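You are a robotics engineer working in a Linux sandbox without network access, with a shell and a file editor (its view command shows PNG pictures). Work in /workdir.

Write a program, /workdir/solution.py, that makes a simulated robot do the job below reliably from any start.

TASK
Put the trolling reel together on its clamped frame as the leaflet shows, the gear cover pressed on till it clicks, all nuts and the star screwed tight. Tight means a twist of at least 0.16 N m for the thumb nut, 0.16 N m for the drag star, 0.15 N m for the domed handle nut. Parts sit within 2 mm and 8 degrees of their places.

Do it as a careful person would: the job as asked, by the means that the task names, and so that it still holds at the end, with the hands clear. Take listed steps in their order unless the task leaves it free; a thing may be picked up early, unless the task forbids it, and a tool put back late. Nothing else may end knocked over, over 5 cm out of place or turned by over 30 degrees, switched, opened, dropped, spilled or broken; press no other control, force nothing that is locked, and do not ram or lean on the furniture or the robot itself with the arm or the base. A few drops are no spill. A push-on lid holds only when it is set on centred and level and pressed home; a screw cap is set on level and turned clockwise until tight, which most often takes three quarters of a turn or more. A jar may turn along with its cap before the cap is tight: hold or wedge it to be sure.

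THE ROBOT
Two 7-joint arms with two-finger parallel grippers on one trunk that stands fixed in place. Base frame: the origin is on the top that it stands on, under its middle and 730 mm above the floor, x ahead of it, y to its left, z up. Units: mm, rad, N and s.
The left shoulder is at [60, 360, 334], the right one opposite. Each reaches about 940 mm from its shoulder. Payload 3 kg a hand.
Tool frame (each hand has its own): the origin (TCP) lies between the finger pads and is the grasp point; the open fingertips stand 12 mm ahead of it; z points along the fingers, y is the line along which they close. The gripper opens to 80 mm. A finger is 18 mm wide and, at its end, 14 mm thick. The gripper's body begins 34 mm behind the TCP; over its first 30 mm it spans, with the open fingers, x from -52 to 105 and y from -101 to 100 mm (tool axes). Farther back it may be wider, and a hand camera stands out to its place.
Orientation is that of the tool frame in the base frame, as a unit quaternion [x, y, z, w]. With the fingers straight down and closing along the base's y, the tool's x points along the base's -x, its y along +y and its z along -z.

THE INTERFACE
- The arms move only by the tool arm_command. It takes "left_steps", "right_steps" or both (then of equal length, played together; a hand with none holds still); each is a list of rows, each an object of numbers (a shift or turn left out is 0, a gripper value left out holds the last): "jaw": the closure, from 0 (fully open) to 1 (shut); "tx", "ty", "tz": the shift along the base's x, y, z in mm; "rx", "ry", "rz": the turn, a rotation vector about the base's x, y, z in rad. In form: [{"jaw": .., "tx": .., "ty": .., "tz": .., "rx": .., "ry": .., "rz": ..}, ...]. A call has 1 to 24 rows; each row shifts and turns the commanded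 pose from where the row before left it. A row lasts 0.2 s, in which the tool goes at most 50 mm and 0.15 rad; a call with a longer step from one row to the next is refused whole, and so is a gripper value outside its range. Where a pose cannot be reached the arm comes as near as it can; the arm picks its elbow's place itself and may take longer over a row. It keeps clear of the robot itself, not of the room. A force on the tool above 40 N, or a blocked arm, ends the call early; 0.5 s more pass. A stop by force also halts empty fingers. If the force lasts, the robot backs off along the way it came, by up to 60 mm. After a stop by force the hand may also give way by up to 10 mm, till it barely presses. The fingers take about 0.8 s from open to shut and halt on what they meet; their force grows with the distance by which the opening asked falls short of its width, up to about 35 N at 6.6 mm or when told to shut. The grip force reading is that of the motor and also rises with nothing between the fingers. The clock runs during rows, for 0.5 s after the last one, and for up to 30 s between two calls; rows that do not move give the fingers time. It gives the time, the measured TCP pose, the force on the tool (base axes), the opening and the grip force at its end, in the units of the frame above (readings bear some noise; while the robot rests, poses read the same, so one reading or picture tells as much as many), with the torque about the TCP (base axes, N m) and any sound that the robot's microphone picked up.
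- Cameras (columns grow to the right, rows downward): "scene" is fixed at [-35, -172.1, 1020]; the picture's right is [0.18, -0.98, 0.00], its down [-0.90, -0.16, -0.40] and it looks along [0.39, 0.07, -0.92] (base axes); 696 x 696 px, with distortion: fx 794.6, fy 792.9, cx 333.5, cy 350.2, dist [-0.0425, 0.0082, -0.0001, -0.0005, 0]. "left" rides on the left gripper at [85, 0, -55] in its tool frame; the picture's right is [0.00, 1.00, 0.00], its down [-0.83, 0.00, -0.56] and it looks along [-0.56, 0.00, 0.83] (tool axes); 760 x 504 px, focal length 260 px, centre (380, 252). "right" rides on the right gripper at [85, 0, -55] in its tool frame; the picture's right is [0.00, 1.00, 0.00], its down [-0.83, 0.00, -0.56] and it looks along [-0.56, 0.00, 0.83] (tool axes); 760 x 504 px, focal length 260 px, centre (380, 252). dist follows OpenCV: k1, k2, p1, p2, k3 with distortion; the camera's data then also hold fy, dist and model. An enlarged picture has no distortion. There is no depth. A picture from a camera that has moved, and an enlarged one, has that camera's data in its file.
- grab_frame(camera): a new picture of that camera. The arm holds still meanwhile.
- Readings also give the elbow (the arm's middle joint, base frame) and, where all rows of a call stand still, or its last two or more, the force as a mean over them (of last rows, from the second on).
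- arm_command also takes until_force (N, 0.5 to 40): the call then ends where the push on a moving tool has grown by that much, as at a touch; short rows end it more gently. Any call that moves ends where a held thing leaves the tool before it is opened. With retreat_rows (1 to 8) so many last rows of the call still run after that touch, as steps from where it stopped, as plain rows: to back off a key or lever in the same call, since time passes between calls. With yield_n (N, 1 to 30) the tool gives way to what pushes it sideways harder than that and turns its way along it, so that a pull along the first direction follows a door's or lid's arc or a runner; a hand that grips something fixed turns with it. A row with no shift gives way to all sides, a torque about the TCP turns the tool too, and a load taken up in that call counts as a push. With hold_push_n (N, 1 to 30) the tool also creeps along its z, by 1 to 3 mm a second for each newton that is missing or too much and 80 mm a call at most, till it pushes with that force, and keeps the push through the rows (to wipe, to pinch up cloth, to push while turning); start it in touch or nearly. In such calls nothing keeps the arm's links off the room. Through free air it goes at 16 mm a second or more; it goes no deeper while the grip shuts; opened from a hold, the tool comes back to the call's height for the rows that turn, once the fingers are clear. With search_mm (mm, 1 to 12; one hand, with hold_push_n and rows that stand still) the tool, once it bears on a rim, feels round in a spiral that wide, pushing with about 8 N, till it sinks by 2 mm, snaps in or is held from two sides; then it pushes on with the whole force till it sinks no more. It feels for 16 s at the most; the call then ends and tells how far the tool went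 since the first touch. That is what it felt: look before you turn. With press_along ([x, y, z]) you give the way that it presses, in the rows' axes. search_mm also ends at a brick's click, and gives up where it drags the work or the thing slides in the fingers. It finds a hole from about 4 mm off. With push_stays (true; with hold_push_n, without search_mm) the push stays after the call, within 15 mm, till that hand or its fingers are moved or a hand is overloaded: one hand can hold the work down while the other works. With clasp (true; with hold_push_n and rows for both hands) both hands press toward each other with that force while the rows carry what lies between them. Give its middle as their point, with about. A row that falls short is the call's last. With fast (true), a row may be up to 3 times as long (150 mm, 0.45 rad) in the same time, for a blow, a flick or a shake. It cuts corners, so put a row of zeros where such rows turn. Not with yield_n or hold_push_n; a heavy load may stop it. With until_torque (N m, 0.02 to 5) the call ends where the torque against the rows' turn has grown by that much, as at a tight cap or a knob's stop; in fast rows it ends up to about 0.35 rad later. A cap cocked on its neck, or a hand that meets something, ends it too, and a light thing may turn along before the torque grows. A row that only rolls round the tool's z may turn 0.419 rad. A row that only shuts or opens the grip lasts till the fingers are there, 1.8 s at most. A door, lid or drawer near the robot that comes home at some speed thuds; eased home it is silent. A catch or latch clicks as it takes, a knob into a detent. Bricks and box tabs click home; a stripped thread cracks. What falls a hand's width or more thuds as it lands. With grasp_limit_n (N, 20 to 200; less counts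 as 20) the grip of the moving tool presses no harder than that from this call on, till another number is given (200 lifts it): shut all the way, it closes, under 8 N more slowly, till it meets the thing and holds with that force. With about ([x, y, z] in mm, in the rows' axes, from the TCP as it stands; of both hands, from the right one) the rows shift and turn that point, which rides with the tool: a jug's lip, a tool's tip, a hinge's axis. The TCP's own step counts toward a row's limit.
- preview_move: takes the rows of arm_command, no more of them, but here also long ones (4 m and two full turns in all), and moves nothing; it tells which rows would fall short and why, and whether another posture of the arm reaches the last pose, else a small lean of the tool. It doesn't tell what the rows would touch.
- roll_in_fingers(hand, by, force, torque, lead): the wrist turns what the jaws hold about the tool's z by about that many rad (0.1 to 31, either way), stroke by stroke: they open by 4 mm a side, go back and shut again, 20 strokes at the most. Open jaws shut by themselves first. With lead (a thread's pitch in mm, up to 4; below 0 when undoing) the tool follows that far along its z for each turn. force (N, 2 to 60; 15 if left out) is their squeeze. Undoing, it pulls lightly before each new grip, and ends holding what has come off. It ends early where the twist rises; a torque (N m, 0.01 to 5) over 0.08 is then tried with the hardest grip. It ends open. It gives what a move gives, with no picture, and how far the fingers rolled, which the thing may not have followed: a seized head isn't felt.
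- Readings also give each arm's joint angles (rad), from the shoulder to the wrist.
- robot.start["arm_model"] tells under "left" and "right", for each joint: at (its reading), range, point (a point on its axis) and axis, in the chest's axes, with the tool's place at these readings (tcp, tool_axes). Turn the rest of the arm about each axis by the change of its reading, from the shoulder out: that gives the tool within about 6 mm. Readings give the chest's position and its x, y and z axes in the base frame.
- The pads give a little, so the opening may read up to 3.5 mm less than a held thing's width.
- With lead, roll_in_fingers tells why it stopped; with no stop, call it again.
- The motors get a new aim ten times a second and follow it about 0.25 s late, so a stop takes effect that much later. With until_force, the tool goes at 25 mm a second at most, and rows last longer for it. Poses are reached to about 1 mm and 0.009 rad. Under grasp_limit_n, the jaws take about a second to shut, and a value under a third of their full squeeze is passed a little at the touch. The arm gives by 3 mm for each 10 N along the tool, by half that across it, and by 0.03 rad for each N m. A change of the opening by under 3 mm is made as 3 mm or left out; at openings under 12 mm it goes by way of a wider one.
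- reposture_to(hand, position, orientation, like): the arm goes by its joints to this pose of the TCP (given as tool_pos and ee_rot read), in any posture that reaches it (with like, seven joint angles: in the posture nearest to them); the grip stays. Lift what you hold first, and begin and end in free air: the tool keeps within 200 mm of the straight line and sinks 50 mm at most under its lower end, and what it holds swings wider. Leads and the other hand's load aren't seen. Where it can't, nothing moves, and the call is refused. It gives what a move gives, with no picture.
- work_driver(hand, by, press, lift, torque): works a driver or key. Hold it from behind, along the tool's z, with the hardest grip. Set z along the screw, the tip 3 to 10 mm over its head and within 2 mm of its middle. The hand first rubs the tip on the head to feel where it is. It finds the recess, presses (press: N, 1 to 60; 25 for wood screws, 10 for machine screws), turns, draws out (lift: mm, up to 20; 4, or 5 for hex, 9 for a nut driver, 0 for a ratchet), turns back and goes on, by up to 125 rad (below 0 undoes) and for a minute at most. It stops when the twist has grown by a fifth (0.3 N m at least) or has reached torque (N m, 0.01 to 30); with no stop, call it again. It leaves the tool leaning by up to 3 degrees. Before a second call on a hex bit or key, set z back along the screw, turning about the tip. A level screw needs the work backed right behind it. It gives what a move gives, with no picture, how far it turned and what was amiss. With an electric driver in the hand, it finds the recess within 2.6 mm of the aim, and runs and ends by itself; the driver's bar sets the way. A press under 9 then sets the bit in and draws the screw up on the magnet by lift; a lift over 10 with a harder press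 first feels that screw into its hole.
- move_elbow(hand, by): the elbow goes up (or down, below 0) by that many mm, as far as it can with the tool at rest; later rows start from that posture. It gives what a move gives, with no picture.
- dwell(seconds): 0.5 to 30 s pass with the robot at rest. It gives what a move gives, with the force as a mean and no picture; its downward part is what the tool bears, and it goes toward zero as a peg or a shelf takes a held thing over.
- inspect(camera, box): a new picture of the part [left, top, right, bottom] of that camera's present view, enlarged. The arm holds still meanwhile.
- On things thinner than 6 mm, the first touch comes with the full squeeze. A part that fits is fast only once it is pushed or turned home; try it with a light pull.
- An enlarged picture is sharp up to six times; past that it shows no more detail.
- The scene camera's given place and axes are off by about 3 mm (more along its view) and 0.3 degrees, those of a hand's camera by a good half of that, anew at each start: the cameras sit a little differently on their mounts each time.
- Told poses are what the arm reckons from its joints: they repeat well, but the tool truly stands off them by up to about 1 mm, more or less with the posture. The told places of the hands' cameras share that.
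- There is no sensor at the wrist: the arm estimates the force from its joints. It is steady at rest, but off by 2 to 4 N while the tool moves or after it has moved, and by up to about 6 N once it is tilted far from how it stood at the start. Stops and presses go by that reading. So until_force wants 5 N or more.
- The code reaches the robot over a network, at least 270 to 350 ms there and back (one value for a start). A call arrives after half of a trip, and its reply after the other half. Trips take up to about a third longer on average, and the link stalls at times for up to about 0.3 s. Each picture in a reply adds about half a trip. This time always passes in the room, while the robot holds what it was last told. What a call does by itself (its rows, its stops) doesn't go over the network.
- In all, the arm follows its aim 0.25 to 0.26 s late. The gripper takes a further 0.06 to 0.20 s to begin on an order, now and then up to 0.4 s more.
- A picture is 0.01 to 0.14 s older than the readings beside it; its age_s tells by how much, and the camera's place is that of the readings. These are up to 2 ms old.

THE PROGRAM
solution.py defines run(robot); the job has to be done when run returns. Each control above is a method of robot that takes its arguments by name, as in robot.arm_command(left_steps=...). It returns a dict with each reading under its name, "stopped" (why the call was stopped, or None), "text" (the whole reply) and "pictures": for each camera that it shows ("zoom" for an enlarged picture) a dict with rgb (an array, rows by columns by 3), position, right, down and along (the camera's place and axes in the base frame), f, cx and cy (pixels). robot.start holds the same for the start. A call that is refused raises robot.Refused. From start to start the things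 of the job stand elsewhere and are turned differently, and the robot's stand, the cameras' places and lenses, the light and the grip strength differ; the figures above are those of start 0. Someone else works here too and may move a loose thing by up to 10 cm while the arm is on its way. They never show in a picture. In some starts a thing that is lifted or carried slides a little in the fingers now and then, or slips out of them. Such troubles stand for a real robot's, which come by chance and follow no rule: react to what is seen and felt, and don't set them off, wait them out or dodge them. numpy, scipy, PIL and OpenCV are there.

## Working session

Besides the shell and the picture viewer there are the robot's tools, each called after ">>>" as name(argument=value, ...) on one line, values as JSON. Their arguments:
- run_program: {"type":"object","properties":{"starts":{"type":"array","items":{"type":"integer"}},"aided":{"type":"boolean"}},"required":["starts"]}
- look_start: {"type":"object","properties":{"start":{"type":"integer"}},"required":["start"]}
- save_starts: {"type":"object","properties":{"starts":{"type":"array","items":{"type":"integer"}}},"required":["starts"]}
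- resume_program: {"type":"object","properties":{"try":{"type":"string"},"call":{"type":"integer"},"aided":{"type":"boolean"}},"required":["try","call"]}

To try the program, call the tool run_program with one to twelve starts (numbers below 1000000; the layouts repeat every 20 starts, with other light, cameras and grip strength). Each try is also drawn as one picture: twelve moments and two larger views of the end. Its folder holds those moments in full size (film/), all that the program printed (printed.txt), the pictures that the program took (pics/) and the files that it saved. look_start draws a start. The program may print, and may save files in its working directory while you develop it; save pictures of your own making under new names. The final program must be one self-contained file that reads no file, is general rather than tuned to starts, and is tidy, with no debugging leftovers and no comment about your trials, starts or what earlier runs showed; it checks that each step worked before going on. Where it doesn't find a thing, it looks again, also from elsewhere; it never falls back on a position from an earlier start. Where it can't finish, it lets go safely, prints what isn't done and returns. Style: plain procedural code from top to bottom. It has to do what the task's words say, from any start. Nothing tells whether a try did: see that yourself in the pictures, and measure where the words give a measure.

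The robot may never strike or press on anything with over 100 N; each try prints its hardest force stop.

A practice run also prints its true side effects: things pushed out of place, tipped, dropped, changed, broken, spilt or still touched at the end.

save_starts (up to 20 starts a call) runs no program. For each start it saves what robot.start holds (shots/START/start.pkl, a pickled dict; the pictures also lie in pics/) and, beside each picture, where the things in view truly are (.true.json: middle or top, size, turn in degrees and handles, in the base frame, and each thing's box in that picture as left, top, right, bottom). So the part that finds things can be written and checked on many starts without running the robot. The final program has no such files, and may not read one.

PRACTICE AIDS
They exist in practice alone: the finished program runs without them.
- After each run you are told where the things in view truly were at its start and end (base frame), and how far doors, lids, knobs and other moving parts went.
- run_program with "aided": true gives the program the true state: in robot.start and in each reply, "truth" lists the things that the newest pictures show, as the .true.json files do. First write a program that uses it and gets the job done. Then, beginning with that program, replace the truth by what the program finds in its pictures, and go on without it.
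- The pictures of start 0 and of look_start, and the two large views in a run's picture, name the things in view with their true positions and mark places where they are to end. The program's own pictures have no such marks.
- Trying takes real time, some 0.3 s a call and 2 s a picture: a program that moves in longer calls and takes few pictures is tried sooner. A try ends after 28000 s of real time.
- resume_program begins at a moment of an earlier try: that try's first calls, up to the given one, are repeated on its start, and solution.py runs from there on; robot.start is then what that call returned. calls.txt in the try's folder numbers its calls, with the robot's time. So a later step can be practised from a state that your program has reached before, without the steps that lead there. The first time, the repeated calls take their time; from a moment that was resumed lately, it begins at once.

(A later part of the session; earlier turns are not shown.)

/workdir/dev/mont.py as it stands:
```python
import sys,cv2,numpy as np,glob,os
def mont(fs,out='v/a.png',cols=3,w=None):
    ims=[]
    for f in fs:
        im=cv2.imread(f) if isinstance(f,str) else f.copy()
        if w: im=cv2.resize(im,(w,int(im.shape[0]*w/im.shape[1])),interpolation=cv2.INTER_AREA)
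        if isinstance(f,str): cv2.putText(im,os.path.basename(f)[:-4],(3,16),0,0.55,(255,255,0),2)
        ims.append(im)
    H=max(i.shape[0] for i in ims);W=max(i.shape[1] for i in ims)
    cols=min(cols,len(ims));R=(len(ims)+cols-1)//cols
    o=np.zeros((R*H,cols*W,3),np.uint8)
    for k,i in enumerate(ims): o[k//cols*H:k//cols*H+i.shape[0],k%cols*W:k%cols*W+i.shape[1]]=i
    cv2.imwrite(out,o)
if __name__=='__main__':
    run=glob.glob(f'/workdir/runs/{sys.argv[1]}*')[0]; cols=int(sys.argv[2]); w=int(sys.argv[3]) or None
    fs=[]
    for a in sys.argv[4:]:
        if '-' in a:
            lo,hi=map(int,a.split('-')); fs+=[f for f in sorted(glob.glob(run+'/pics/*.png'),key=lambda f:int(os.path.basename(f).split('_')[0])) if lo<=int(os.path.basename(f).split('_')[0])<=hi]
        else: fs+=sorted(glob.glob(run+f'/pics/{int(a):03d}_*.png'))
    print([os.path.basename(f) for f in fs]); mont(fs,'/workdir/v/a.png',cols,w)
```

>>> run_program(starts=[1,6,3,17], aided=true)

```text
start 1: the program ran to its end; ended at 59 s after 33 calls; force stops 0; side effects: none; picture: runs/015_start1/film.png
truly, at the start (base frame, mm): reel pillar middle [415.0, 100.0, 36.0], turned -90.0 degrees; reel pillar middle [415.0, 165.0, 36.0], turned -90.0 degrees; reel foot middle [482.0, 148.0, 36.0], turned -49.0 degrees; wound reel spool middle [450.0, -330.0, 56.0], turned -90.0 degrees; reel head plate middle [440.0, -186.0, 43.0], turned -83.0 degrees; small pinion middle [489.0, 227.0, 7.0], turned 89.0 degrees; main gear middle [330.0, -347.0, 19.0], turned -90.0 degrees; black drag washer middle [350.0, 100.0, 19.0], turned -90.0 degrees; steel washer middle [374.0, 161.0, 9.0], turned -89.0 degrees; white spacer sleeve middle [275.0, -269.0, 16.0],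 turned 80.0 degrees; reel handle middle [239.0, -47.0, 15.0], turned -88.0 degrees; thumb nut middle [256.0, 151.0, 15.0], turned -130.0 degrees; thumb nut middle [207.0, 240.0, 7.0], turned -47.0 degrees; thumb nut middle [170.0, 59.0, 7.0], turned -86.0 degrees; gear cover middle [119.0, -97.0, 12.0], turned 79.0 degrees; drag star middle [330.0, -260.0, 19.0], turned -90.0 degrees
truly, at the end (base frame, mm): reel pillar middle [415.0, 100.0, 36.0], turned -90.0 degrees; reel pillar middle [415.0, 165.0, 36.0], turned -90.0 degrees; reel foot middle [482.0, 148.0, 36.0], turned -49.0 degrees; wound reel spool middle [450.0, -330.0, 56.0], turned -90.0 degrees; reel head plate middle [440.0, -186.0, 43.0], turned -83.0 degrees; small pinion middle [489.0, 227.0, 7.0], turned 89.0 degrees; main gear middle [330.0, -347.0, 19.0], turned -90.0 degrees; black drag washer middle [350.0, 100.0, 19.0], turned -90.0 degrees; steel washer middle [374.0, 161.0, 9.0], turned -89.0 degrees; white spacer sleeve middle [275.0, -269.0, 16.0], turned 80.0 degrees; reel handle middle [239.0, -47.0, 15.0], turned -88.0 degrees; thumb nut middle [256.0, 151.0, 15.0], turned -130.0 degrees; thumb nut middle [207.0, 240.0, 7.0], turned -47.0 degrees; thumb nut middle [170.0, 59.0, 7.0], turned -86.0 degrees; gear cover middle [119.0, -97.0, 12.0], turned 79.0 degrees; drag star middle [330.0, -260.0, 19.0], turned -90.0 degrees
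211. 244.] err [-10.6  -5.6  -5.4] dq [-0.75  0.18  0.77 -0.08 -0.19  0.13 -0.12] q [ 1.29  0.21 -0.    2.05  0.54  0.96  1.22]
setback the arm fell short t_joint angles: [0.541, 0.389, 0.773, 1.969, 0.347, 1.093, 1.093]
right_elbow: [179.9, -221.0, 603.9]
right hand out of reach, approached as far as the arm can: row 1 (row 1: the arm would meet the other arm; short by 7.0 mm and 0.14 rad)
right joints allow a turn about the tool's z of: [0.0, -0.349]
chest position: [-0.1, 0.1, 334.1]
chest axes: [[1.0, 0.0, 0.0], [0.0, 1.0, 0.0], [0.0, 0.0, 1.0]]
fail t 19.4 real 19 [143. 206. 236.] err [ 8.4 -0.5  2.6] dq [-0.76  0.23  0.77 -0.22 -0.51  0.27 -0.13] q [1.3  0.16 0.   2.19 0.85 0.83 1.22]
view t 19.4 real 19 [143. 206. 236.] err [ 8.4 -0.5  2.6] dq [-0.76  0.23  0.77 -0.22 -0.51  0.27 -0.13] q [1.3  0.16 0.   2.19 0.85 0.83 1.22]
view t 23.1 real 23 [338. 225. 236.] err [-0.5  1.   1.5] dq [-0.47  0.09  0.64  0.02 -0.36 -0.08  0.2 ] q [0.98 0.61 0.   1.45 0.5  1.47 0.83]
view t 27.2 real 28 [337. -15. 236.] err [ 0.8 -1.3 -1.2] dq [-0.62  0.03  0.64  0.01 -0.07 -0.02  0.07] q [ 0.77  0.13 -0.    2.15  0.29  1.42  0.39]
view t 30.4 real 32 [ 354. -275.  244.] err [-0.5 -0.1  0.5] dq [-0.36 -0.03  0.35 -0.    0.12  0.02 -0.11] q [ 0.23 -0.36 -0.    2.64  0.1   1.28  0.18]
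view t 33.3 real 35 [ 544. -275.  244.] err [ 0.9  0.2 -0.2] dq [-0.32  0.01  0.34 -0.   -0.06 -0.    0.05] q [0.15 0.19 0.   2.02 0.06 1.37 0.12]
view t 36.8 real 39 [528. -25. 236.] err [ 0.   0.6 -0.3] dq [-0.37  0.05  0.46  0.   -0.19 -0.03  0.14] q [0.52 0.51 0.   1.58 0.29 1.6  0.44]
view t 40.0 real 44 [523. 206. 236.] err [-0.3 -0.1  1.3] dq [-0.29  0.05  0.48  0.01 -0.35 -0.07  0.15] q [ 0.74  0.82 -0.    1.12  0.58  1.44  1.11]
cal t 43.8 real 47 [340. -25. 240.] err [ 0.3 -1.5 -1.2] dq [-0.58 -0.04  0.58  0.    0.19  0.01 -0.15] q [ 0.87 -0.2  -0.    2.55  0.    0.79 -0.  ]
cal t 49.2 real 52 [340. -25. 240.] err [-0.1  1.3  1.2] dq [-0.26 -0.01  0.26 -0.01  0.08  0.01 -0.06] q [ 0.87 -0.2  -0.    2.55  0.    0.79 -2.62]
cal t 51.2 real 54 [340. -25. 140.] err [ 0.2  0.1 -0.2] dq [-0.28  0.    0.28  0.   -0.03 -0.    0.03] q [ 0.87  0.04  0.    2.61  0.    0.49 -2.62]
cal t 54.8 real 58 [340. -25. 140.] err [ 0.2 -0.4 -0.4] dq [-0.25 -0.    0.25  0.   -0.02 -0.    0.02] q [ 0.87  0.04 -0.    2.61  0.    0.49 -1.05]
cal t 58.5 real 62 [340. -25. 140.] err [ 0.3 -0.2 -0.7] dq [-0.22  0.    0.22  0.   -0.02 -0.01  0.  ] q [0.87 0.04 0.   2.61 0.   0.49 0.52]
real 62.3565776348114

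start 6: the program ran to its end; ended at 57 s after 29 calls; force stops 0; side effects: none; picture: runs/015_start6/film.png
truly, at the start (base frame, mm): reel pillar middle [415.0, -300.0, 36.0], turned -90.0 degrees; reel pillar middle [415.0, -235.0, 36.0], turned -90.0 degrees; reel foot middle [196.0, -369.0, 28.0], turned -169.0 degrees; wound reel spool middle [450.0, -730.0, 56.0], turned -90.0 degrees; reel head plate middle [444.0, -564.0, 43.0], turned -87.0 degrees; small pinion middle [233.0, -492.0, 7.0], turned 178.0 degrees; main gear middle [330.0, -747.0, 19.0], turned -90.0 degrees; black drag washer middle [350.0, -300.0, 19.0], turned -90.0 degrees; steel washer middle [262.0, -238.0, 9.0], turned -96.0 degrees; white spacer sleeve middle [149.0, -638.0, 8.0], turned -161.0 degrees; reel handle middle [232.0, -769.0, 23.0], turned 134.0 degrees; thumb nut middle [238.0, -299.0, 15.0], turned -28.0 degrees; thumb nut middle [459.0, -259.0, 15.0], turned -43.0 degrees; thumb nut middle [496.0, -166.0, 7.0], turned -173.0 degrees; gear cover middle [107.0, -528.0, 12.0], turned 82.0 degrees; drag star middle [330.0, -660.0, 19.0], turned -90.0 degrees
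truly, at the end (base frame, mm): reel pillar middle [415.0, -300.0, 36.0], turned -90.0 degrees; reel pillar middle [415.0, -235.0, 36.0], turned -90.0 degrees; reel foot middle [196.0, -369.0, 28.0], turned -169.0 degrees; wound reel spool middle [450.0, -730.0, 56.0], turned -90.0 degrees; reel head plate middle [444.0, -564.0, 43.0], turned -87.0 degrees; small pinion middle [233.0, -492.0, 7.0], turned 178.0 degrees; main gear middle [330.0, -747.0, 19.0], turned -90.0 degrees; black drag washer middle [350.0, -300.0, 19.0], turned -90.0 degrees; steel washer middle [262.0, -238.0, 9.0], turned -96.0 degrees; reel handle middle [232.0, -769.0, 23.0], turned 134.0 degrees; thumb nut middle [238.0, -299.0, 15.0], turned -28.0 degrees; thumb nut middle [459.0, -259.0, 15.0], turned -43.0 degrees; thumb nut middle [496.0, -166.0, 7.0], turned -173.0 degrees; gear cover middle [107.0, -528.0, 12.0], turned 82.0 degrees; drag star middle [330.0, -660.0, 19.0], turned -90.0 degrees; domed handle nut middle [208.0, -443.0, 9.0], turned -19.0 degrees
park t 5.2 real 4 [300. 640. 400.] err [ 0.   0.3 -0.1] dq [ 0.65 -0.1  -0.52 -0.02 -0.34  0.07  0.31] q [-0.86 -0.6   0.    2.47  0.    1.27  0.19]
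view t 7.9 real 6 [ 162. -661.  244.] err [-0.7  0.5 -0.2] dq [-0.35 -0.04  0.37  0.02  0.21 -0.07 -0.17] q [-1.05 -0.53  0.    2.84 -0.5   1.02 -1.  ]
view t 11.4 real 10 [ 153. -467.  231.] err [-0.5 -0.2  0.1] dq [-0.56 -0.13  0.62  0.    0.25  0.   -0.33] q [-0.69 -0.62  0.    2.94 -0.12  1.6  -0.12]
view t 15.1 real 14 [ 147. -165.  236.] err [ 0.1 -0.5 -0.4] dq [-1.04 -0.47  1.02 -0.09  0.48  0.49 -0.6 ] q [ 0.86 -0.62 -0.    2.9   0.33  1.4   0.45]
view t 18.4 real 18 [ 354. -175.  244.] err [0.7 0.7 0.6] dq [-1.33 -0.52  1.23 -0.07  0.54  0.33 -0.52] q [ 0.47 -0.25 -0.    2.55  0.2   1.24  0.36]
view t 22.0 real 22 [ 338. -425.  236.] err [-0.9 -0.8  0. ] dq [-1.13 -0.34  1.11 -0.01  0.4   0.05 -0.44] q [-0.17 -0.27 -0.    2.6  -0.1   1.42 -0.12]
view t 26.4 real 27 [ 354. -675.  244.] err [ 1.3  0.7 -0.3] dq [-1.19 -0.08  1.18  0.01  0.11 -0.03 -0.08] q [-0.71 -0.04 -0.    2.33 -0.3   1.21 -0.55]
view t 30.6 real 32 [ 544. -675.  244.] err [-0.6  0.  -0.2] dq [-0.79  0.24  0.99 -0.04 -0.43  0.17  0.29] q [-0.51  0.4   0.    1.71 -0.21  1.42 -0.44]
view t 34.1 real 36 [ 544. -425.  244.] err [-0.1 -0.3  0.9] dq [-1.12  0.28  1.23 -0.02 -0.36  0.08  0.3 ] q [-0.11  0.18 -0.    2.03 -0.05  1.37 -0.09]
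view t 37.7 real 40 [ 528. -175.  236.] err [-0.1  0.  -0.8] dq [-0.98  0.33  1.16 -0.   -0.46  0.02  0.39] q [0.31 0.33 0.   1.85 0.17 1.55 0.25]
cal t 40.9 real 43 [ 386. -436.  240.] err [-0.   0.2  0.8] dq [-2.19  1.44  2.15 -0.06 -0.83  0.29  0.63] q [-0.23 -0.54 -0.    2.86  0.    0.82  0.  ]
cal t 46.7 real 48 [ 386. -436.  240.] err [-0.1 -0.3  0.7] dq [-1.92  1.88  1.97 -0.11 -1.13  0.68  0.86] q [-0.23 -0.54 -0.    2.86  0.    0.82 -2.62]
cal t 48.9 real 51 [ 386. -436.  140.] err [0.3 0.5 0.5] dq [-1.89  1.51  1.64 -0.13 -1.41  0.89  0.9 ] q [-0.23 -0.22 -0.    2.93  0.    0.44 -2.62]
cal t 52.7 real 54 [ 386. -436.  140.] err [ 0.4  0.9 -0.4] dq [-1.9   1.39  1.65 -0.12 -1.36  0.78  0.89] q [-0.23 -0.22 -0.    2.93  0.    0.44 -1.05]
cal t 56.6 real 58 [ 386. -436.  140.] err [ 0.2 -0.6 -0.3] dq [-1.91  1.24  1.67 -0.12 -1.28  0.65  0.84] q [-0.23 -0.22  0.    2.93  0.    0.44  0.52]
real 58.38911581039429

start 3: the program ran to its end; ended at 55 s after 29 calls; force stops 0; side effects: none; picture: runs/015_start3/film.png
truly, at the start (base frame, mm): reel pillar middle [415.0, -100.0, 36.0], turned -90.0 degrees; reel pillar middle [415.0, -35.0, 36.0], turned -90.0 degrees; reel foot middle [446.0, -204.0, 28.0], turned 155.0 degrees; wound reel spool middle [426.0, -558.0, 54.0], turned 60.0 degrees; reel head plate middle [446.0, -383.0, 43.0], turned -93.0 degrees; small pinion middle [150.0, -213.0, 7.0], turned -149.0 degrees; main gear middle [330.0, -547.0, 19.0], turned -90.0 degrees; black drag washer middle [350.0, -100.0, 19.0], turned -90.0 degrees; steel washer middle [278.0, -33.0, 9.0], turned -88.0 degrees; white spacer sleeve middle [205.0, -551.0, 16.0], turned 50.0 degrees; reel handle middle [225.0, -484.0, 23.0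], turned -149.0 degrees; thumb nut middle [442.0, 29.0, 7.0], turned 178.0 degrees; thumb nut middle [512.0, -13.0, 15.0], turned 83.0 degrees; thumb nut middle [129.0, -74.0, 7.0], turned -3.0 degrees; gear cover middle [222.0, -196.0, 12.0], turned 18.0 degrees; drag star middle [330.0, -460.0, 19.0], turned -90.0 degrees
truly, at the end (base frame, mm): reel pillar middle [415.0, -100.0, 36.0], turned -90.0 degrees; reel pillar middle [415.0, -35.0, 36.0], turned -90.0 degrees; reel foot middle [446.0, -204.0, 28.0], turned 155.0 degrees; wound reel spool middle [426.0, -558.0, 54.0], turned 60.0 degrees; reel head plate middle [446.0, -383.0, 43.0], turned -93.0 degrees; small pinion middle [150.0, -213.0, 7.0], turned -149.0 degrees; black drag washer middle [350.0, -100.0, 19.0], turned -90.0 degrees; steel washer middle [278.0, -33.0, 9.0], turned -88.0 degrees; white spacer sleeve middle [205.0, -551.0, 16.0], turned 50.0 degrees; reel handle middle [225.0, -484.0, 23.0], turned -149.0 degrees; thumb nut middle [442.0, 29.0, 7.0], turned 178.0 degrees; thumb nut middle [512.0, -13.0, 15.0], turned 83.0 degrees; thumb nut middle [129.0, -74.0, 7.0], turned -3.0 degrees; gear cover middle [222.0, -196.0, 12.0], turned 18.0 degrees; drag star middle [330.0, -460.0, 19.0], turned -90.0 degrees; domed handle nut middle [129.0, -484.0, 9.0], turned -95.0 degrees
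park t 4.8 real 3 [300. 640. 400.] err [-0.3 -0.1  0. ] dq [ 0.68 -0.12 -0.54 -0.01 -0.36  0.07  0.33] q [-0.86 -0.6   0.    2.47  0.    1.27  0.19]
view t 7.8 real 6 [ 125. -490.  231.] err [-0.4  0.   0.3] dq [ 0.51 -0.09 -0.56 -0.01 -0.2   0.07  0.27] q [-0.94 -0.6  -0.    2.93 -0.11  1.6  -0.12]
view t 12.1 real 11 [ 137. -198.  236.] err [ 0.1 -0.4 -0.8] dq [-0.22 -0.01  0.25 -0.01  0.1   0.02 -0.12] q [ 0.99 -0.66  0.    2.91  0.12  1.49  0.16]
view t 15.2 real 15 [147.  35. 236.] err [0.2 0.8 0.6] dq [-0.41 -0.    0.4  -0.    0.03  0.01 -0.02] q [ 1.16 -0.07 -0.    2.41  0.49  1.25  0.63]
view t 18.4 real 19 [354.  25. 244.] err [ 0.1 -1.   0.2] dq [-0.24 -0.    0.24  0.01 -0.02 -0.01  0.02] q [0.81 0.09 0.   2.17 0.33 1.21 0.64]
view t 21.8 real 23 [ 338. -225.  236.] err [0.1 0.5 0.4] dq [-0.01 -0.    0.01  0.    0.   -0.   -0.  ] q [ 0.33 -0.22 -0.    2.55  0.19  1.4   0.24]
view t 25.2 real 28 [ 338. -475.  236.] err [-0.5  0.  -0.8] dq [ 0.33 -0.01 -0.33 -0.01 -0.06  0.02  0.06] q [-0.29 -0.24  0.    2.57 -0.17  1.4  -0.21]
view t 29.1 real 31 [ 544. -475.  244.] err [-0.3 -0.4  1.2] dq [ 0.28  0.01 -0.29 -0.    0.05  0.   -0.04] q [-0.2   0.2  -0.    2.   -0.09  1.37 -0.17]
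view t 33.2 real 36 [ 527. -215.  236.] err [ 0.9  0.  -0.9] dq [ 0.04  0.   -0.04  0.    0.01 -0.01 -0.  ] q [ 0.29  0.31 -0.    1.88  0.02  1.57  0.03]
view t 36.7 real 40 [528.  25. 236.] err [ 0.2 -0.3 -0.2] dq [-0.04  0.    0.05  0.   -0.02 -0.01  0.01] q [ 0.58  0.6  -0.    1.44  0.32  1.63  0.51]
cal t 39.7 real 43 [ 362. -215.  240.] err [-0.6 -0.4  0.2] dq [ 0.   -0.   -0.    0.   -0.01 -0.    0.01] q [ 0.45 -0.54  0.    2.86  0.    0.82  0.  ]
cal t 45.2 real 48 [ 362. -215.  240.] err [0.1 0.5 0.5] dq [ 0.51 -0.07 -0.55 -0.02 -0.4   0.06  0.3 ] q [ 0.45 -0.54 -0.    2.86  0.    0.82 -2.62]
cal t 47.3 real 50 [ 362. -215.  140.] err [-0.6 -0.6 -0.2] dq [ 0.57 -0.05 -0.67 -0.01 -0.39  0.02  0.27] q [ 0.45 -0.22 -0.    2.93  0.    0.44 -2.62]
cal t 51.1 real 54 [ 362. -215.  140.] err [ 0.1 -0.3  0.2] dq [ 0.31 -0.02 -0.36  0.   -0.19 -0.    0.13] q [ 0.45 -0.22 -0.    2.93  0.    0.44 -1.05]
cal t 54.8 real 57 [ 362. -215.  140.] err [ 0.1  0.  -0.2] dq [ 0.11 -0.   -0.13 -0.   -0.06  0.    0.04] q [ 0.45 -0.22  0.    2.93  0.    0.44  0.52]
real 57.83980989456177

start 17: the program ran to its end; ended at 59 s after 33 calls; force stops 0; side effects: none; picture: runs/015_start17/film.png
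truly, at the start (base frame, mm): reel pillar middle [415.0, 100.0, 36.0], turned -90.0 degrees; reel pillar middle [415.0, 165.0, 36.0], turned -90.0 degrees; reel foot middle [406.0, 233.0, 28.0], turned 8.0 degrees; wound reel spool middle [459.0, -45.0, 45.0], turned -178.0 degrees; reel head plate middle [440.0, -224.0, 43.0], turned -93.0 degrees; small pinion middle [599.0, 161.0, 7.0], turned 152.0 degrees; main gear middle [330.0, -347.0, 19.0], turned -90.0 degrees; black drag washer middle [350.0, 100.0, 19.0], turned -90.0 degrees; steel washer middle [350.0, 165.0, 18.0], turned -90.0 degrees; white spacer sleeve middle [264.0, -293.0, 16.0], turned -179.0 degrees; reel handle middle [178.0, 63.0, 15.0], turned -26.0 degrees; thumb nut middle [514.0, 236.0, 7.0], turned 13.0 degrees; thumb nut middle [165.0, -51.0, 7.0], turned 107.0 degrees; thumb nut middle [305.0, -180.0, 15.0], turned -15.0 degrees; gear cover middle [71.0, -202.0, 12.0], turned 90.0 degrees; drag star middle [330.0, -260.0, 19.0], turned -90.0 degrees
truly, at the end (base frame, mm): reel pillar middle [415.0, 100.0, 36.0], turned -90.0 degrees; reel pillar middle [415.0, 165.0, 36.0], turned -90.0 degrees; reel foot middle [406.0, 233.0, 28.0], turned 8.0 degrees; wound reel spool middle [459.0, -45.0, 45.0], turned -178.0 degrees; reel head plate middle [440.0, -224.0, 43.0], turned -93.0 degrees; small pinion middle [599.0, 161.0, 7.0], turned 152.0 degrees; main gear middle [330.0, -347.0, 19.0], turned -90.0 degrees; black drag washer middle [350.0, 100.0, 19.0], turned -90.0 degrees; steel washer middle [350.0, 165.0, 18.0], turned -90.0 degrees; white spacer sleeve middle [264.0, -293.0, 16.0], turned -179.0 degrees; reel handle middle [178.0, 63.0, 15.0], turned -26.0 degrees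; thumb nut middle [514.0, 236.0, 7.0], turned 13.0 degrees; thumb nut middle [165.0, -51.0, 7.0], turned 107.0 degrees; thumb nut middle [305.0, -180.0, 15.0], turned -15.0 degrees; gear cover middle [71.0, -202.0, 12.0], turned 90.0 degrees; drag star middle [330.0, -260.0, 19.0], turned -90.0 degrees
44.] err [-10.3  -9.3  -4.8] dq [-0.77  0.18  0.8  -0.08 -0.21  0.14 -0.13] q [ 1.29  0.21 -0.    2.05  0.54  0.96  1.22]
setback the arm fell short ght_joint angles: [0.515, 0.393, 0.799, 1.97, 0.332, 1.105, 1.087]
right_elbow: [182.0, -222.8, 603.9]
right hand out of reach, approached as far as the arm can: row 1 (row 1: the arm would meet the other arm; short by 7.0 mm and 0.14 rad)
right joints allow a turn about the tool's z of: [0.0, -0.349]
chest position: [0.1, 0.0, 334.0]
chest axes: [[1.0, 0.0, 0.0], [0.0, 1.0, 0.0], [0.0, 0.0, 1.0]]
fail t 19.1 real 19 [143. 206. 236.] err [ 8.7 -4.2  3.2] dq [-0.79  0.23  0.8  -0.22 -0.52  0.28 -0.13] q [1.3  0.16 0.   2.19 0.85 0.83 1.22]
view t 19.1 real 19 [143. 206. 236.] err [ 8.7 -4.2  3.2] dq [-0.79  0.23  0.8  -0.22 -0.52  0.28 -0.13] q [1.3  0.16 0.   2.19 0.85 0.83 1.22]
view t 22.6 real 24 [354. 225. 244.] err [ 0.3 -0.1 -0.1] dq [-0.48  0.09  0.62  0.01 -0.33 -0.05  0.2 ] q [1.   0.55 0.   1.5  0.37 1.35 0.87]
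view t 26.2 real 28 [338. -25. 236.] err [-0.9  0.  -0.1] dq [-0.6   0.01  0.61  0.01 -0.03 -0.02  0.03] q [ 0.72  0.06 -0.    2.24  0.4   1.34  0.53]
view t 29.4 real 32 [ 354. -275.  244.] err [ 0.   0.4 -0.1] dq [-0.36 -0.02  0.35 -0.01  0.11  0.02 -0.1 ] q [ 0.23 -0.36 -0.    2.65  0.1   1.28  0.18]
view t 32.4 real 35 [ 544. -275.  244.] err [ 0.8 -0.3 -0.2] dq [-0.32  0.01  0.34 -0.   -0.06 -0.    0.04] q [ 0.15  0.18 -0.    2.02  0.06  1.37  0.12]
view t 36.0 real 40 [528. -25. 236.] err [-1.1  0.4  0.3] dq [-0.37  0.04  0.46  0.01 -0.19 -0.03  0.14] q [ 0.52  0.51 -0.    1.58  0.29  1.6   0.44]
view t 39.4 real 44 [523. 206. 236.] err [ 0.4 -0.2  0.1] dq [-0.29  0.05  0.48  0.01 -0.35 -0.08  0.15] q [0.74 0.82 0.   1.13 0.58 1.44 1.11]
cal t 43.2 real 48 [340. -25. 240.] err [ 0.3 -0.6 -0.2] dq [-0.58 -0.04  0.58 -0.    0.18  0.01 -0.15] q [ 0.87 -0.2   0.    2.55  0.    0.79  0.  ]
cal t 48.7 real 52 [340. -25. 240.] err [0.1 0.2 0.4] dq [-0.27 -0.01  0.27 -0.    0.07 -0.   -0.05] q [ 0.87 -0.2   0.    2.55  0.    0.79 -2.62]
cal t 50.9 real 55 [340. -25. 140.] err [ 0.7 -0.3 -0.2] dq [-0.29  0.    0.28 -0.   -0.02  0.    0.01] q [ 0.87  0.04 -0.    2.61  0.    0.49 -2.62]
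cal t 54.7 real 58 [340. -25. 140.] err [-1.5 -0.6 -0.3] dq [-0.25 -0.    0.25  0.   -0.02  0.    0.02] q [ 0.87  0.04 -0.    2.61  0.    0.49 -1.05]
cal t 58.4 real 61 [340. -25. 140.] err [-0.4  0.5 -0.3] dq [-0.22  0.    0.22 -0.   -0.03 -0.    0.02] q [0.87 0.04 0.   2.61 0.   0.49 0.52]
real 62.197898149490356
```

```bash
cd /workdir; ls -d --full-time -l runs/01[5-9]*; for r in runs/01[5-8]*; do echo $r; cut -c1-220 $r/printed.txt; done
```

```text
drwxr-xr-x 4 agent agent 4096 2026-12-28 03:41:24.670893659 +0000 runs/015_start1
drwxr-xr-x 4 agent agent 4096 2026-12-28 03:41:23.690893703 +0000 runs/015_start17
drwxr-xr-x 4 agent agent 4096 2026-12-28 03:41:20.222893859 +0000 runs/015_start3
drwxr-xr-x 4 agent agent 4096 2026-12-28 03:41:17.874893965 +0000 runs/015_start6
runs/015_start1
park t 5.2 real 4 [300. 640. 400.] err [ 1.1 -0.5  0. ] dq [ 0.67 -0.11 -0.54 -0.02 -0.35  0.07  0.33] q [-0.86 -0.6  -0.    2.47 -0.    1.27  0.19]
view t 8.7 real 7 [ 157. -214.  236.] err [-0.4 -0.3  0.3] dq [-0.46 -0.08  0.5  -0.01  0.21  0.06 -0.26] q [ 0.91 -0.66  0.    2.92  0.07  1.5   0.09]
view t 11.7 real 10 [147. -15. 236.] err [ 0.1  0.  -0.7] dq [-0.73 -0.06  0.72 -0.02  0.13  0.08 -0.12] q [ 1.11 -0.2   0.    2.55  0.47  1.26  0.59]
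setback the arm fell short ngles: [0.541, 0.389, 0.773, 1.969, 0.347, 1.096, 1.094]
right_elbow: [179.9, -221.0, 603.9]
right hand out of reach, approached as far as the arm can: row 5 (row 5: the arm would meet the other arm; short by 13.0 mm and 0.017 rad)
right joints allow a turn about the tool's z of: [0.0, -0.349]
chest position: [-0.1, 0.1, 334.1]
chest axes: [[1.0, 0.0001, 0.0], [-0.0001, 1.0, 0.0], [0.0, 0.0, 1.0]]
fail t 14.6 real 14 [148. 225. 236.] err [  3.2 -20.2   2.6] dq [-0.72  0.04  0.77  0.09 -0.28 -0.11  0.15] q [1.26 0.34 0.   1.88 0.63 1.2  0.94]
setback the arm fell short _joint angles: [0.541, 0.389, 0.773, 1.969, 0.347, 1.093, 1.093]
right_elbow: [179.9, -221.0, 603.9]
right hand out of reach, approached as far as the arm can: row 1 (row 1: the arm would meet the other arm; short by 20.0 mm and 0.14 rad)
right joints allow a turn about the tool's z of: [0.0, -0.349]
chest position: [-0.1, 0.1, 334.1]
chest axes: [[1.0, 0.0, 0.0], [0.0, 1.0, 0.0], [0.0, 0.0, 1.0]]
fail t 15.8 real 16 [164. 225. 244.] err [-12.4 -19.4  -5.4] dq [-0.74  0.09  0.77  0.07 -0.12 -0.02  0.06] q [ 1.28  0.3  -0.    1.9   0.47  1.12  1.04]
setback the arm fell short t_joint angles: [0.541, 0.389, 0.773, 1.969, 0.347, 1.093, 1.093]
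right_elbow: [179.9, -221.0, 603.9]
right hand out of reach, approached as far as the arm can: row 1 (row 1: the arm would meet the other arm; short by 7.0 mm and 0.14 rad)
right joints allow a turn about the tool's z of: [0.0, -0.349]
chest position: [-0.1, 0.1, 334.1]
chest axes: [[1.0, 0.0, 0.0], [0.0, 1.0, 0.0], [0.0, 0.0, 1.0]]
fail t 17.0 real 17 [147. 215. 236.] err [ 4.5 -9.6  2.6] dq [-0.73  0.14  0.77 -0.07 -0.39  0.07  0.01] q [1.27 0.25 0.   2.04 0.74 1.02 1.08]
setback the arm fell short t_joint angles: [0.541, 0.389, 0.773, 1.969, 0.347, 1.093, 1.093]
right_elbow: [179.9, -221.0, 603.9]
right hand out of reach, approached as far as the arm can: row 1 (row 1: the arm would meet the other arm; short by 6.0 mm and 0.14 rad)
right joints allow a turn about the tool's z of: [0.0, -0.349]
chest position: [-0.1, 0.1, 334.1]
chest axes: [[1.0, 0.0, 0.0], [0.0, 1.0, 0.0], [0.0, 0.0, 1.0]]
fail t 18.2 real 18 [162. 211. 244.] err [-10.6  -5.6  -5.4] dq [-0.75  0.18  0.77 -0.08 -0.19  0.13 -0.12] q [ 1.29  0.21 -0.    2.05  0.54  0.96  1.22]
setback the arm fell short t_joint angles: [0.541, 0.389, 0.773, 1.969, 0.347, 1.093, 1.093]
right_elbow: [179.9, -221.0, 603.9]
right hand out of reach, approached as far as the arm can: row 1 (row 1: the arm would meet the other arm; short by 7.0 mm and 0.14 rad)
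right joints allow a turn about the tool's z of: [0.0, -0.349]
chest position: [-0.1, 0.1, 334.1]
chest axes: [[1.0, 0.0, 0.0], [0.0, 1.0, 0.0], [0.0, 0.0, 1.0]]
fail t 19.4 real 19 [143. 206. 236.] err [ 8.4 -0.5  2.6] dq [-0.76  0.23  0.77 -0.22 -0.51  0.27 -0.13] q [1.3  0.16 0.   2.19 0.85 0.83 1.22]
view t 19.4 real 19 [143. 206. 236.] err [ 8.4 -0.5  2.6] dq [-0.76  0.23  0.77 -0.22 -0.51  0.27 -0.13] q [1.3  0.16 0.   2.19 0.85 0.83 1.22]
view t 23.1 real 23 [338. 225. 236.] err [-0.5  1.   1.5] dq [-0.47  0.09  0.64  0.02 -0.36 -0.08  0.2 ] q [0.98 0.61 0.   1.45 0.5  1.47 0.83]
view t 27.2 real 28 [337. -15. 236.] err [ 0.8 -1.3 -1.2] dq [-0.62  0.03  0.64  0.01 -0.07 -0.02  0.07] q [ 0.77  0.13 -0.    2.15  0.29  1.42  0.39]
view t 30.4 real 32 [ 354. -275.  244.] err [-0.5 -0.1  0.5] dq [-0.36 -0.03  0.35 -0.    0.12  0.02 -0.11] q [ 0.23 -0.36 -0.    2.64  0.1   1.28  0.18]
view t 33.3 real 35 [ 544. -275.  244.] err [ 0.9  0.2 -0.2] dq [-0.32  0.01  0.34 -0.   -0.06 -0.    0.05] q [0.15 0.19 0.   2.02 0.06 1.37 0.12]
view t 36.8 real 39 [528. -25. 236.] err [ 0.   0.6 -0.3] dq [-0.37  0.05  0.46  0.   -0.19 -0.03  0.14] q [0.52 0.51 0.   1.58 0.29 1.6  0.44]
view t 40.0 real 44 [523. 206. 236.] err [-0.3 -0.1  1.3] dq [-0.29  0.05  0.48  0.01 -0.35 -0.07  0.15] q [ 0.74  0.82 -0.    1.12  0.58  1.44  1.11]
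cal t 43.8 real 47 [340. -25. 240.] err [ 0.3 -1.5 -1.2] dq [-0.58 -0.04  0.58  0.    0.19  0.01 -0.15] q [ 0.87 -0.2  -0.    2.55  0.    0.79 -0.  ]
cal t 49.2 real 52 [340. -25. 240.] err [-0.1  1.3  1.2] dq [-0.26 -0.01  0.26 -0.01  0.08  0.01 -0.06] q [ 0.87 -0.2  -0.    2.55  0.    0.79 -2.62]
cal t 51.2 real 54 [340. -25. 140.] err [ 0.2  0.1 -0.2] dq [-0.28  0.    0.28  0.   -0.03 -0.    0.03] q [ 0.87  0.04  0.    2.61  0.    0.49 -2.62]
cal t 54.8 real 58 [340. -25. 140.] err [ 0.2 -0.4 -0.4] dq [-0.25 -0.    0.25  0.   -0.02 -0.    0.02] q [ 0.87  0.04 -0.    2.61  0.    0.49 -1.05]
cal t 58.5 real 62 [340. -25. 140.] err [ 0.3 -0.2 -0.7] dq [-0.22  0.    0.22  0.   -0.02 -0.01  0.  ] q [0.87 0.04 0.   2.61 0.   0.49 0.52]
real 62.3565776348114
runs/015_start17
park t 4.8 real 4 [300. 640. 400.] err [-0.6 -0.1 -0.6] dq [ 0.57 -0.08 -0.47 -0.01 -0.29  0.05  0.27] q [-0.86 -0.6   0.    2.47 -0.    1.27  0.18]
view t 8.1 real 7 [ 157. -214.  236.] err [ 0.1 -0.8 -0.4] dq [-0.48 -0.08  0.52 -0.01  0.23  0.06 -0.27] q [ 0.91 -0.66 -0.    2.92  0.07  1.5   0.09]
view t 11.2 real 11 [147. -15. 236.] err [-0.7  0.4  0.1] dq [-0.76 -0.06  0.74 -0.02  0.14  0.09 -0.13] q [ 1.11 -0.2  -0.    2.55  0.47  1.26  0.59]
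setback the arm fell short t angles: [0.517, 0.396, 0.798, 1.965, 0.33, 1.11, 1.091]
right_elbow: [183.1, -222.0, 603.0]
right hand out of reach, approached as far as the arm can: row 5 (row 5: the arm would meet the other arm; short by 16.0 mm and 0.017 rad)
right joints allow a turn about the tool's z of: [0.0, -0.349]
chest position: [0.1, 0.0, 334.0]
chest axes: [[1.0, 0.0001, 0.0], [-0.0001, 1.0, 0.0], [0.0, 0.0, 1.0]]
fail t 14.2 real 15 [148. 225. 236.] err [  4.  -23.    3.1] dq [-0.74  0.05  0.8   0.08 -0.3  -0.09  0.15] q [1.26 0.34 0.   1.88 0.63 1.2  0.94]
setback the arm fell short ht_joint angles: [0.515, 0.393, 0.799, 1.97, 0.332, 1.105, 1.087]
right_elbow: [182.0, -222.8, 603.9]
right hand out of reach, approached as far as the arm can: row 1 (row 1: the arm would meet the other arm; short by 22.0 mm and 0.14 rad)
right joints allow a turn about the tool's z of: [0.0, -0.349]
chest position: [0.1, 0.0, 334.0]
chest axes: [[1.0, 0.0, 0.0], [0.0, 1.0, 0.0], [0.0, 0.0, 1.0]]
fail t 15.5 real 16 [164. 225. 244.] err [-12.1 -23.2  -4.8] dq [-0.77  0.09  0.8   0.07 -0.14 -0.01  0.05] q [ 1.28  0.3  -0.    1.9   0.47  1.12  1.04]
setback the arm fell short ght_joint angles: [0.515, 0.393, 0.799, 1.97, 0.332, 1.105, 1.087]
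right_elbow: [182.0, -222.8, 603.9]
right hand out of reach, approached as far as the arm can: row 1 (row 1: the arm would meet the other arm; short by 9.0 mm and 0.14 rad)
right joints allow a turn about the tool's z of: [0.0, -0.349]
chest position: [0.1, 0.0, 334.0]
chest axes: [[1.0, 0.0, 0.0], [0.0, 1.0, 0.0], [0.0, 0.0, 1.0]]
fail t 16.7 real 17 [147. 215. 236.] err [  4.9 -13.3   3.2] dq [-0.75  0.15  0.8  -0.07 -0.41  0.08  0.01] q [ 1.27  0.25 -0.    2.04  0.74  1.02  1.08]
setback the arm fell short ght_joint angles: [0.515, 0.393, 0.799, 1.97, 0.332, 1.105, 1.087]
right_elbow: [182.0, -222.8, 603.9]
right hand out of reach, approached as far as the arm can: row 1 (row 1: the arm would meet the other arm; short by 6.0 mm and 0.14 rad)
right joints allow a turn about the tool's z of: [0.0, -0.349]
chest position: [0.1, 0.0, 334.0]
chest axes: [[1.0, 0.0, 0.0], [0.0, 1.0, 0.0], [0.0, 0.0, 1.0]]
fail t 17.9 real 18 [162. 211. 244.] err [-10.3  -9.3  -4.8] dq [-0.77  0.18  0.8  -0.08 -0.21  0.14 -0.13] q [ 1.29  0.21 -0.    2.05  0.54  0.96  1.22]
setback the arm fell short ght_joint angles: [0.515, 0.393, 0.799, 1.97, 0.332, 1.105, 1.087]
right_elbow: [182.0, -222.8, 603.9]
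right hand out of reach, approached as far as the arm can: row 1 (row 1: the arm would meet the other arm; short by 7.0 mm and 0.14 rad)
right joints allow a turn about the tool's z of: [0.0, -0.349]
chest position: [0.1, 0.0, 334.0]
chest axes: [[1.0, 0.0, 0.0], [0.0, 1.0, 0.0], [0.0, 0.0, 1.0]]
fail t 19.1 real 19 [143. 206. 236.] err [ 8.7 -4.2  3.2] dq [-0.79  0.23  0.8  -0.22 -0.52  0.28 -0.13] q [1.3  0.16 0.   2.19 0.85 0.83 1.22]
view t 19.1 real 19 [143. 206. 236.] err [ 8.7 -4.2  3.2] dq [-0.79  0.23  0.8  -0.22 -0.52  0.28 -0.13] q [1.3  0.16 0.   2.19 0.85 0.83 1.22]
view t 22.6 real 24 [354. 225. 244.] err [ 0.3 -0.1 -0.1] dq [-0.48  0.09  0.62  0.01 -0.33 -0.05  0.2 ] q [1.   0.55 0.   1.5  0.37 1.35 0.87]
view t 26.2 real 28 [338. -25. 236.] err [-0.9  0.  -0.1] dq [-0.6   0.01  0.61  0.01 -0.03 -0.02  0.03] q [ 0.72  0.06 -0.    2.24  0.4   1.34  0.53]
view t 29.4 real 32 [ 354. -275.  244.] err [ 0.   0.4 -0.1] dq [-0.36 -0.02  0.35 -0.01  0.11  0.02 -0.1 ] q [ 0.23 -0.36 -0.    2.65  0.1   1.28  0.18]
view t 32.4 real 35 [ 544. -275.  244.] err [ 0.8 -0.3 -0.2] dq [-0.32  0.01  0.34 -0.   -0.06 -0.    0.04] q [ 0.15  0.18 -0.    2.02  0.06  1.37  0.12]
view t 36.0 real 40 [528. -25. 236.] err [-1.1  0.4  0.3] dq [-0.37  0.04  0.46  0.01 -0.19 -0.03  0.14] q [ 0.52  0.51 -0.    1.58  0.29  1.6   0.44]
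view t 39.4 real 44 [523. 206. 236.] err [ 0.4 -0.2  0.1] dq [-0.29  0.05  0.48  0.01 -0.35 -0.08  0.15] q [0.74 0.82 0.   1.13 0.58 1.44 1.11]
cal t 43.2 real 48 [340. -25. 240.] err [ 0.3 -0.6 -0.2] dq [-0.58 -0.04  0.58 -0.    0.18  0.01 -0.15] q [ 0.87 -0.2   0.    2.55  0.    0.79  0.  ]
cal t 48.7 real 52 [340. -25. 240.] err [0.1 0.2 0.4] dq [-0.27 -0.01  0.27 -0.    0.07 -0.   -0.05] q [ 0.87 -0.2   0.    2.55  0.    0.79 -2.62]
cal t 50.9 real 55 [340. -25. 140.] err [ 0.7 -0.3 -0.2] dq [-0.29  0.    0.28 -0.   -0.02  0.    0.01] q [ 0.87  0.04 -0.    2.61  0.    0.49 -2.62]
cal t 54.7 real 58 [340. -25. 140.] err [-1.5 -0.6 -0.3] dq [-0.25 -0.    0.25  0.   -0.02  0.    0.02] q [ 0.87  0.04 -0.    2.61  0.    0.49 -1.05]
cal t 58.4 real 61 [340. -25. 140.] err [-0.4  0.5 -0.3] dq [-0.22  0.    0.22 -0.   -0.03 -0.    0.02] q [0.87 0.04 0.   2.61 0.   0.49 0.52]
real 62.197898149490356
runs/015_start3
park t 4.8 real 3 [300. 640. 400.] err [-0.3 -0.1  0. ] dq [ 0.68 -0.12 -0.54 -0.01 -0.36  0.07  0.33] q [-0.86 -0.6   0.    2.47  0.    1.27  0.19]
view t 7.8 real 6 [ 125. -490.  231.] err [-0.4  0.   0.3] dq [ 0.51 -0.09 -0.56 -0.01 -0.2   0.07  0.27] q [-0.94 -0.6  -0.    2.93 -0.11  1.6  -0.12]
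view t 12.1 real 11 [ 137. -198.  236.] err [ 0.1 -0.4 -0.8] dq [-0.22 -0.01  0.25 -0.01  0.1   0.02 -0.12] q [ 0.99 -0.66  0.    2.91  0.12  1.49  0.16]
view t 15.2 real 15 [147.  35. 236.] err [0.2 0.8 0.6] dq [-0.41 -0.    0.4  -0.    0.03  0.01 -0.02] q [ 1.16 -0.07 -0.    2.41  0.49  1.25  0.63]
view t 18.4 real 19 [354.  25. 244.] err [ 0.1 -1.   0.2] dq [-0.24 -0.    0.24  0.01 -0.02 -0.01  0.02] q [0.81 0.09 0.   2.17 0.33 1.21 0.64]
view t 21.8 real 23 [ 338. -225.  236.] err [0.1 0.5 0.4] dq [-0.01 -0.    0.01  0.    0.   -0.   -0.  ] q [ 0.33 -0.22 -0.    2.55  0.19  1.4   0.24]
view t 25.2 real 28 [ 338. -475.  236.] err [-0.5  0.  -0.8] dq [ 0.33 -0.01 -0.33 -0.01 -0.06  0.02  0.06] q [-0.29 -0.24  0.    2.57 -0.17  1.4  -0.21]
view t 29.1 real 31 [ 544. -475.  244.] err [-0.3 -0.4  1.2] dq [ 0.28  0.01 -0.29 -0.    0.05  0.   -0.04] q [-0.2   0.2  -0.    2.   -0.09  1.37 -0.17]
view t 33.2 real 36 [ 527. -215.  236.] err [ 0.9  0.  -0.9] dq [ 0.04  0.   -0.04  0.    0.01 -0.01 -0.  ] q [ 0.29  0.31 -0.    1.88  0.02  1.57  0.03]
view t 36.7 real 40 [528.  25. 236.] err [ 0.2 -0.3 -0.2] dq [-0.04  0.    0.05  0.   -0.02 -0.01  0.01] q [ 0.58  0.6  -0.    1.44  0.32  1.63  0.51]
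cal t 39.7 real 43 [ 362. -215.  240.] err [-0.6 -0.4  0.2] dq [ 0.   -0.   -0.    0.   -0.01 -0.    0.01] q [ 0.45 -0.54  0.    2.86  0.    0.82  0.  ]
cal t 45.2 real 48 [ 362. -215.  240.] err [0.1 0.5 0.5] dq [ 0.51 -0.07 -0.55 -0.02 -0.4   0.06  0.3 ] q [ 0.45 -0.54 -0.    2.86  0.    0.82 -2.62]
cal t 47.3 real 50 [ 362. -215.  140.] err [-0.6 -0.6 -0.2] dq [ 0.57 -0.05 -0.67 -0.01 -0.39  0.02  0.27] q [ 0.45 -0.22 -0.    2.93  0.    0.44 -2.62]
cal t 51.1 real 54 [ 362. -215.  140.] err [ 0.1 -0.3  0.2] dq [ 0.31 -0.02 -0.36  0.   -0.19 -0.    0.13] q [ 0.45 -0.22 -0.    2.93  0.    0.44 -1.05]
cal t 54.8 real 57 [ 362. -215.  140.] err [ 0.1  0.  -0.2] dq [ 0.11 -0.   -0.13 -0.   -0.06  0.    0.04] q [ 0.45 -0.22  0.    2.93  0.    0.44  0.52]
real 57.83980989456177
runs/015_start6
park t 5.2 real 4 [300. 640. 400.] err [ 0.   0.3 -0.1] dq [ 0.65 -0.1  -0.52 -0.02 -0.34  0.07  0.31] q [-0.86 -0.6   0.    2.47  0.    1.27  0.19]
view t 7.9 real 6 [ 162. -661.  244.] err [-0.7  0.5 -0.2] dq [-0.35 -0.04  0.37  0.02  0.21 -0.07 -0.17] q [-1.05 -0.53  0.    2.84 -0.5   1.02 -1.  ]
view t 11.4 real 10 [ 153. -467.  231.] err [-0.5 -0.2  0.1] dq [-0.56 -0.13  0.62  0.    0.25  0.   -0.33] q [-0.69 -0.62  0.    2.94 -0.12  1.6  -0.12]
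view t 15.1 real 14 [ 147. -165.  236.] err [ 0.1 -0.5 -0.4] dq [-1.04 -0.47  1.02 -0.09  0.48  0.49 -0.6 ] q [ 0.86 -0.62 -0.    2.9   0.33  1.4   0.45]
view t 18.4 real 18 [ 354. -175.  244.] err [0.7 0.7 0.6] dq [-1.33 -0.52  1.23 -0.07  0.54  0.33 -0.52] q [ 0.47 -0.25 -0.    2.55  0.2   1.24  0.36]
view t 22.0 real 22 [ 338. -425.  236.] err [-0.9 -0.8  0. ] dq [-1.13 -0.34  1.11 -0.01  0.4   0.05 -0.44] q [-0.17 -0.27 -0.    2.6  -0.1   1.42 -0.12]
view t 26.4 real 27 [ 354. -675.  244.] err [ 1.3  0.7 -0.3] dq [-1.19 -0.08  1.18  0.01  0.11 -0.03 -0.08] q [-0.71 -0.04 -0.    2.33 -0.3   1.21 -0.55]
view t 30.6 real 32 [ 544. -675.  244.] err [-0.6  0.  -0.2] dq [-0.79  0.24  0.99 -0.04 -0.43  0.17  0.29] q [-0.51  0.4   0.    1.71 -0.21  1.42 -0.44]
view t 34.1 real 36 [ 544. -425.  244.] err [-0.1 -0.3  0.9] dq [-1.12  0.28  1.23 -0.02 -0.36  0.08  0.3 ] q [-0.11  0.18 -0.    2.03 -0.05  1.37 -0.09]
view t 37.7 real 40 [ 528. -175.  236.] err [-0.1  0.  -0.8] dq [-0.98  0.33  1.16 -0.   -0.46  0.02  0.39] q [0.31 0.33 0.   1.85 0.17 1.55 0.25]
cal t 40.9 real 43 [ 386. -436.  240.] err [-0.   0.2  0.8] dq [-2.19  1.44  2.15 -0.06 -0.83  0.29  0.63] q [-0.23 -0.54 -0.    2.86  0.    0.82  0.  ]
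cal t 46.7 real 48 [ 386. -436.  240.] err [-0.1 -0.3  0.7] dq [-1.92  1.88  1.97 -0.11 -1.13  0.68  0.86] q [-0.23 -0.54 -0.    2.86  0.    0.82 -2.62]
cal t 48.9 real 51 [ 386. -436.  140.] err [0.3 0.5 0.5] dq [-1.89  1.51  1.64 -0.13 -1.41  0.89  0.9 ] q [-0.23 -0.22 -0.    2.93  0.    0.44 -2.62]
cal t 52.7 real 54 [ 386. -436.  140.] err [ 0.4  0.9 -0.4] dq [-1.9   1.39  1.65 -0.12 -1.36  0.78  0.89] q [-0.23 -0.22 -0.    2.93  0.    0.44 -1.05]
cal t 56.6 real 58 [ 386. -436.  140.] err [ 0.2 -0.6 -0.3] dq [-1.91  1.24  1.67 -0.12 -1.28  0.65  0.84] q [-0.23 -0.22  0.    2.93  0.    0.44  0.52]
real 58.38911581039429
```

```bash
cd /workdir
python3 dev/mont.py 015_start17 3 660 1-40 >/dev/null; cat runs/015_start17/pics/003_zoom.json
```

```text
cat: runs/015_start17/pics/003_zoom.json: No such file or directory
```

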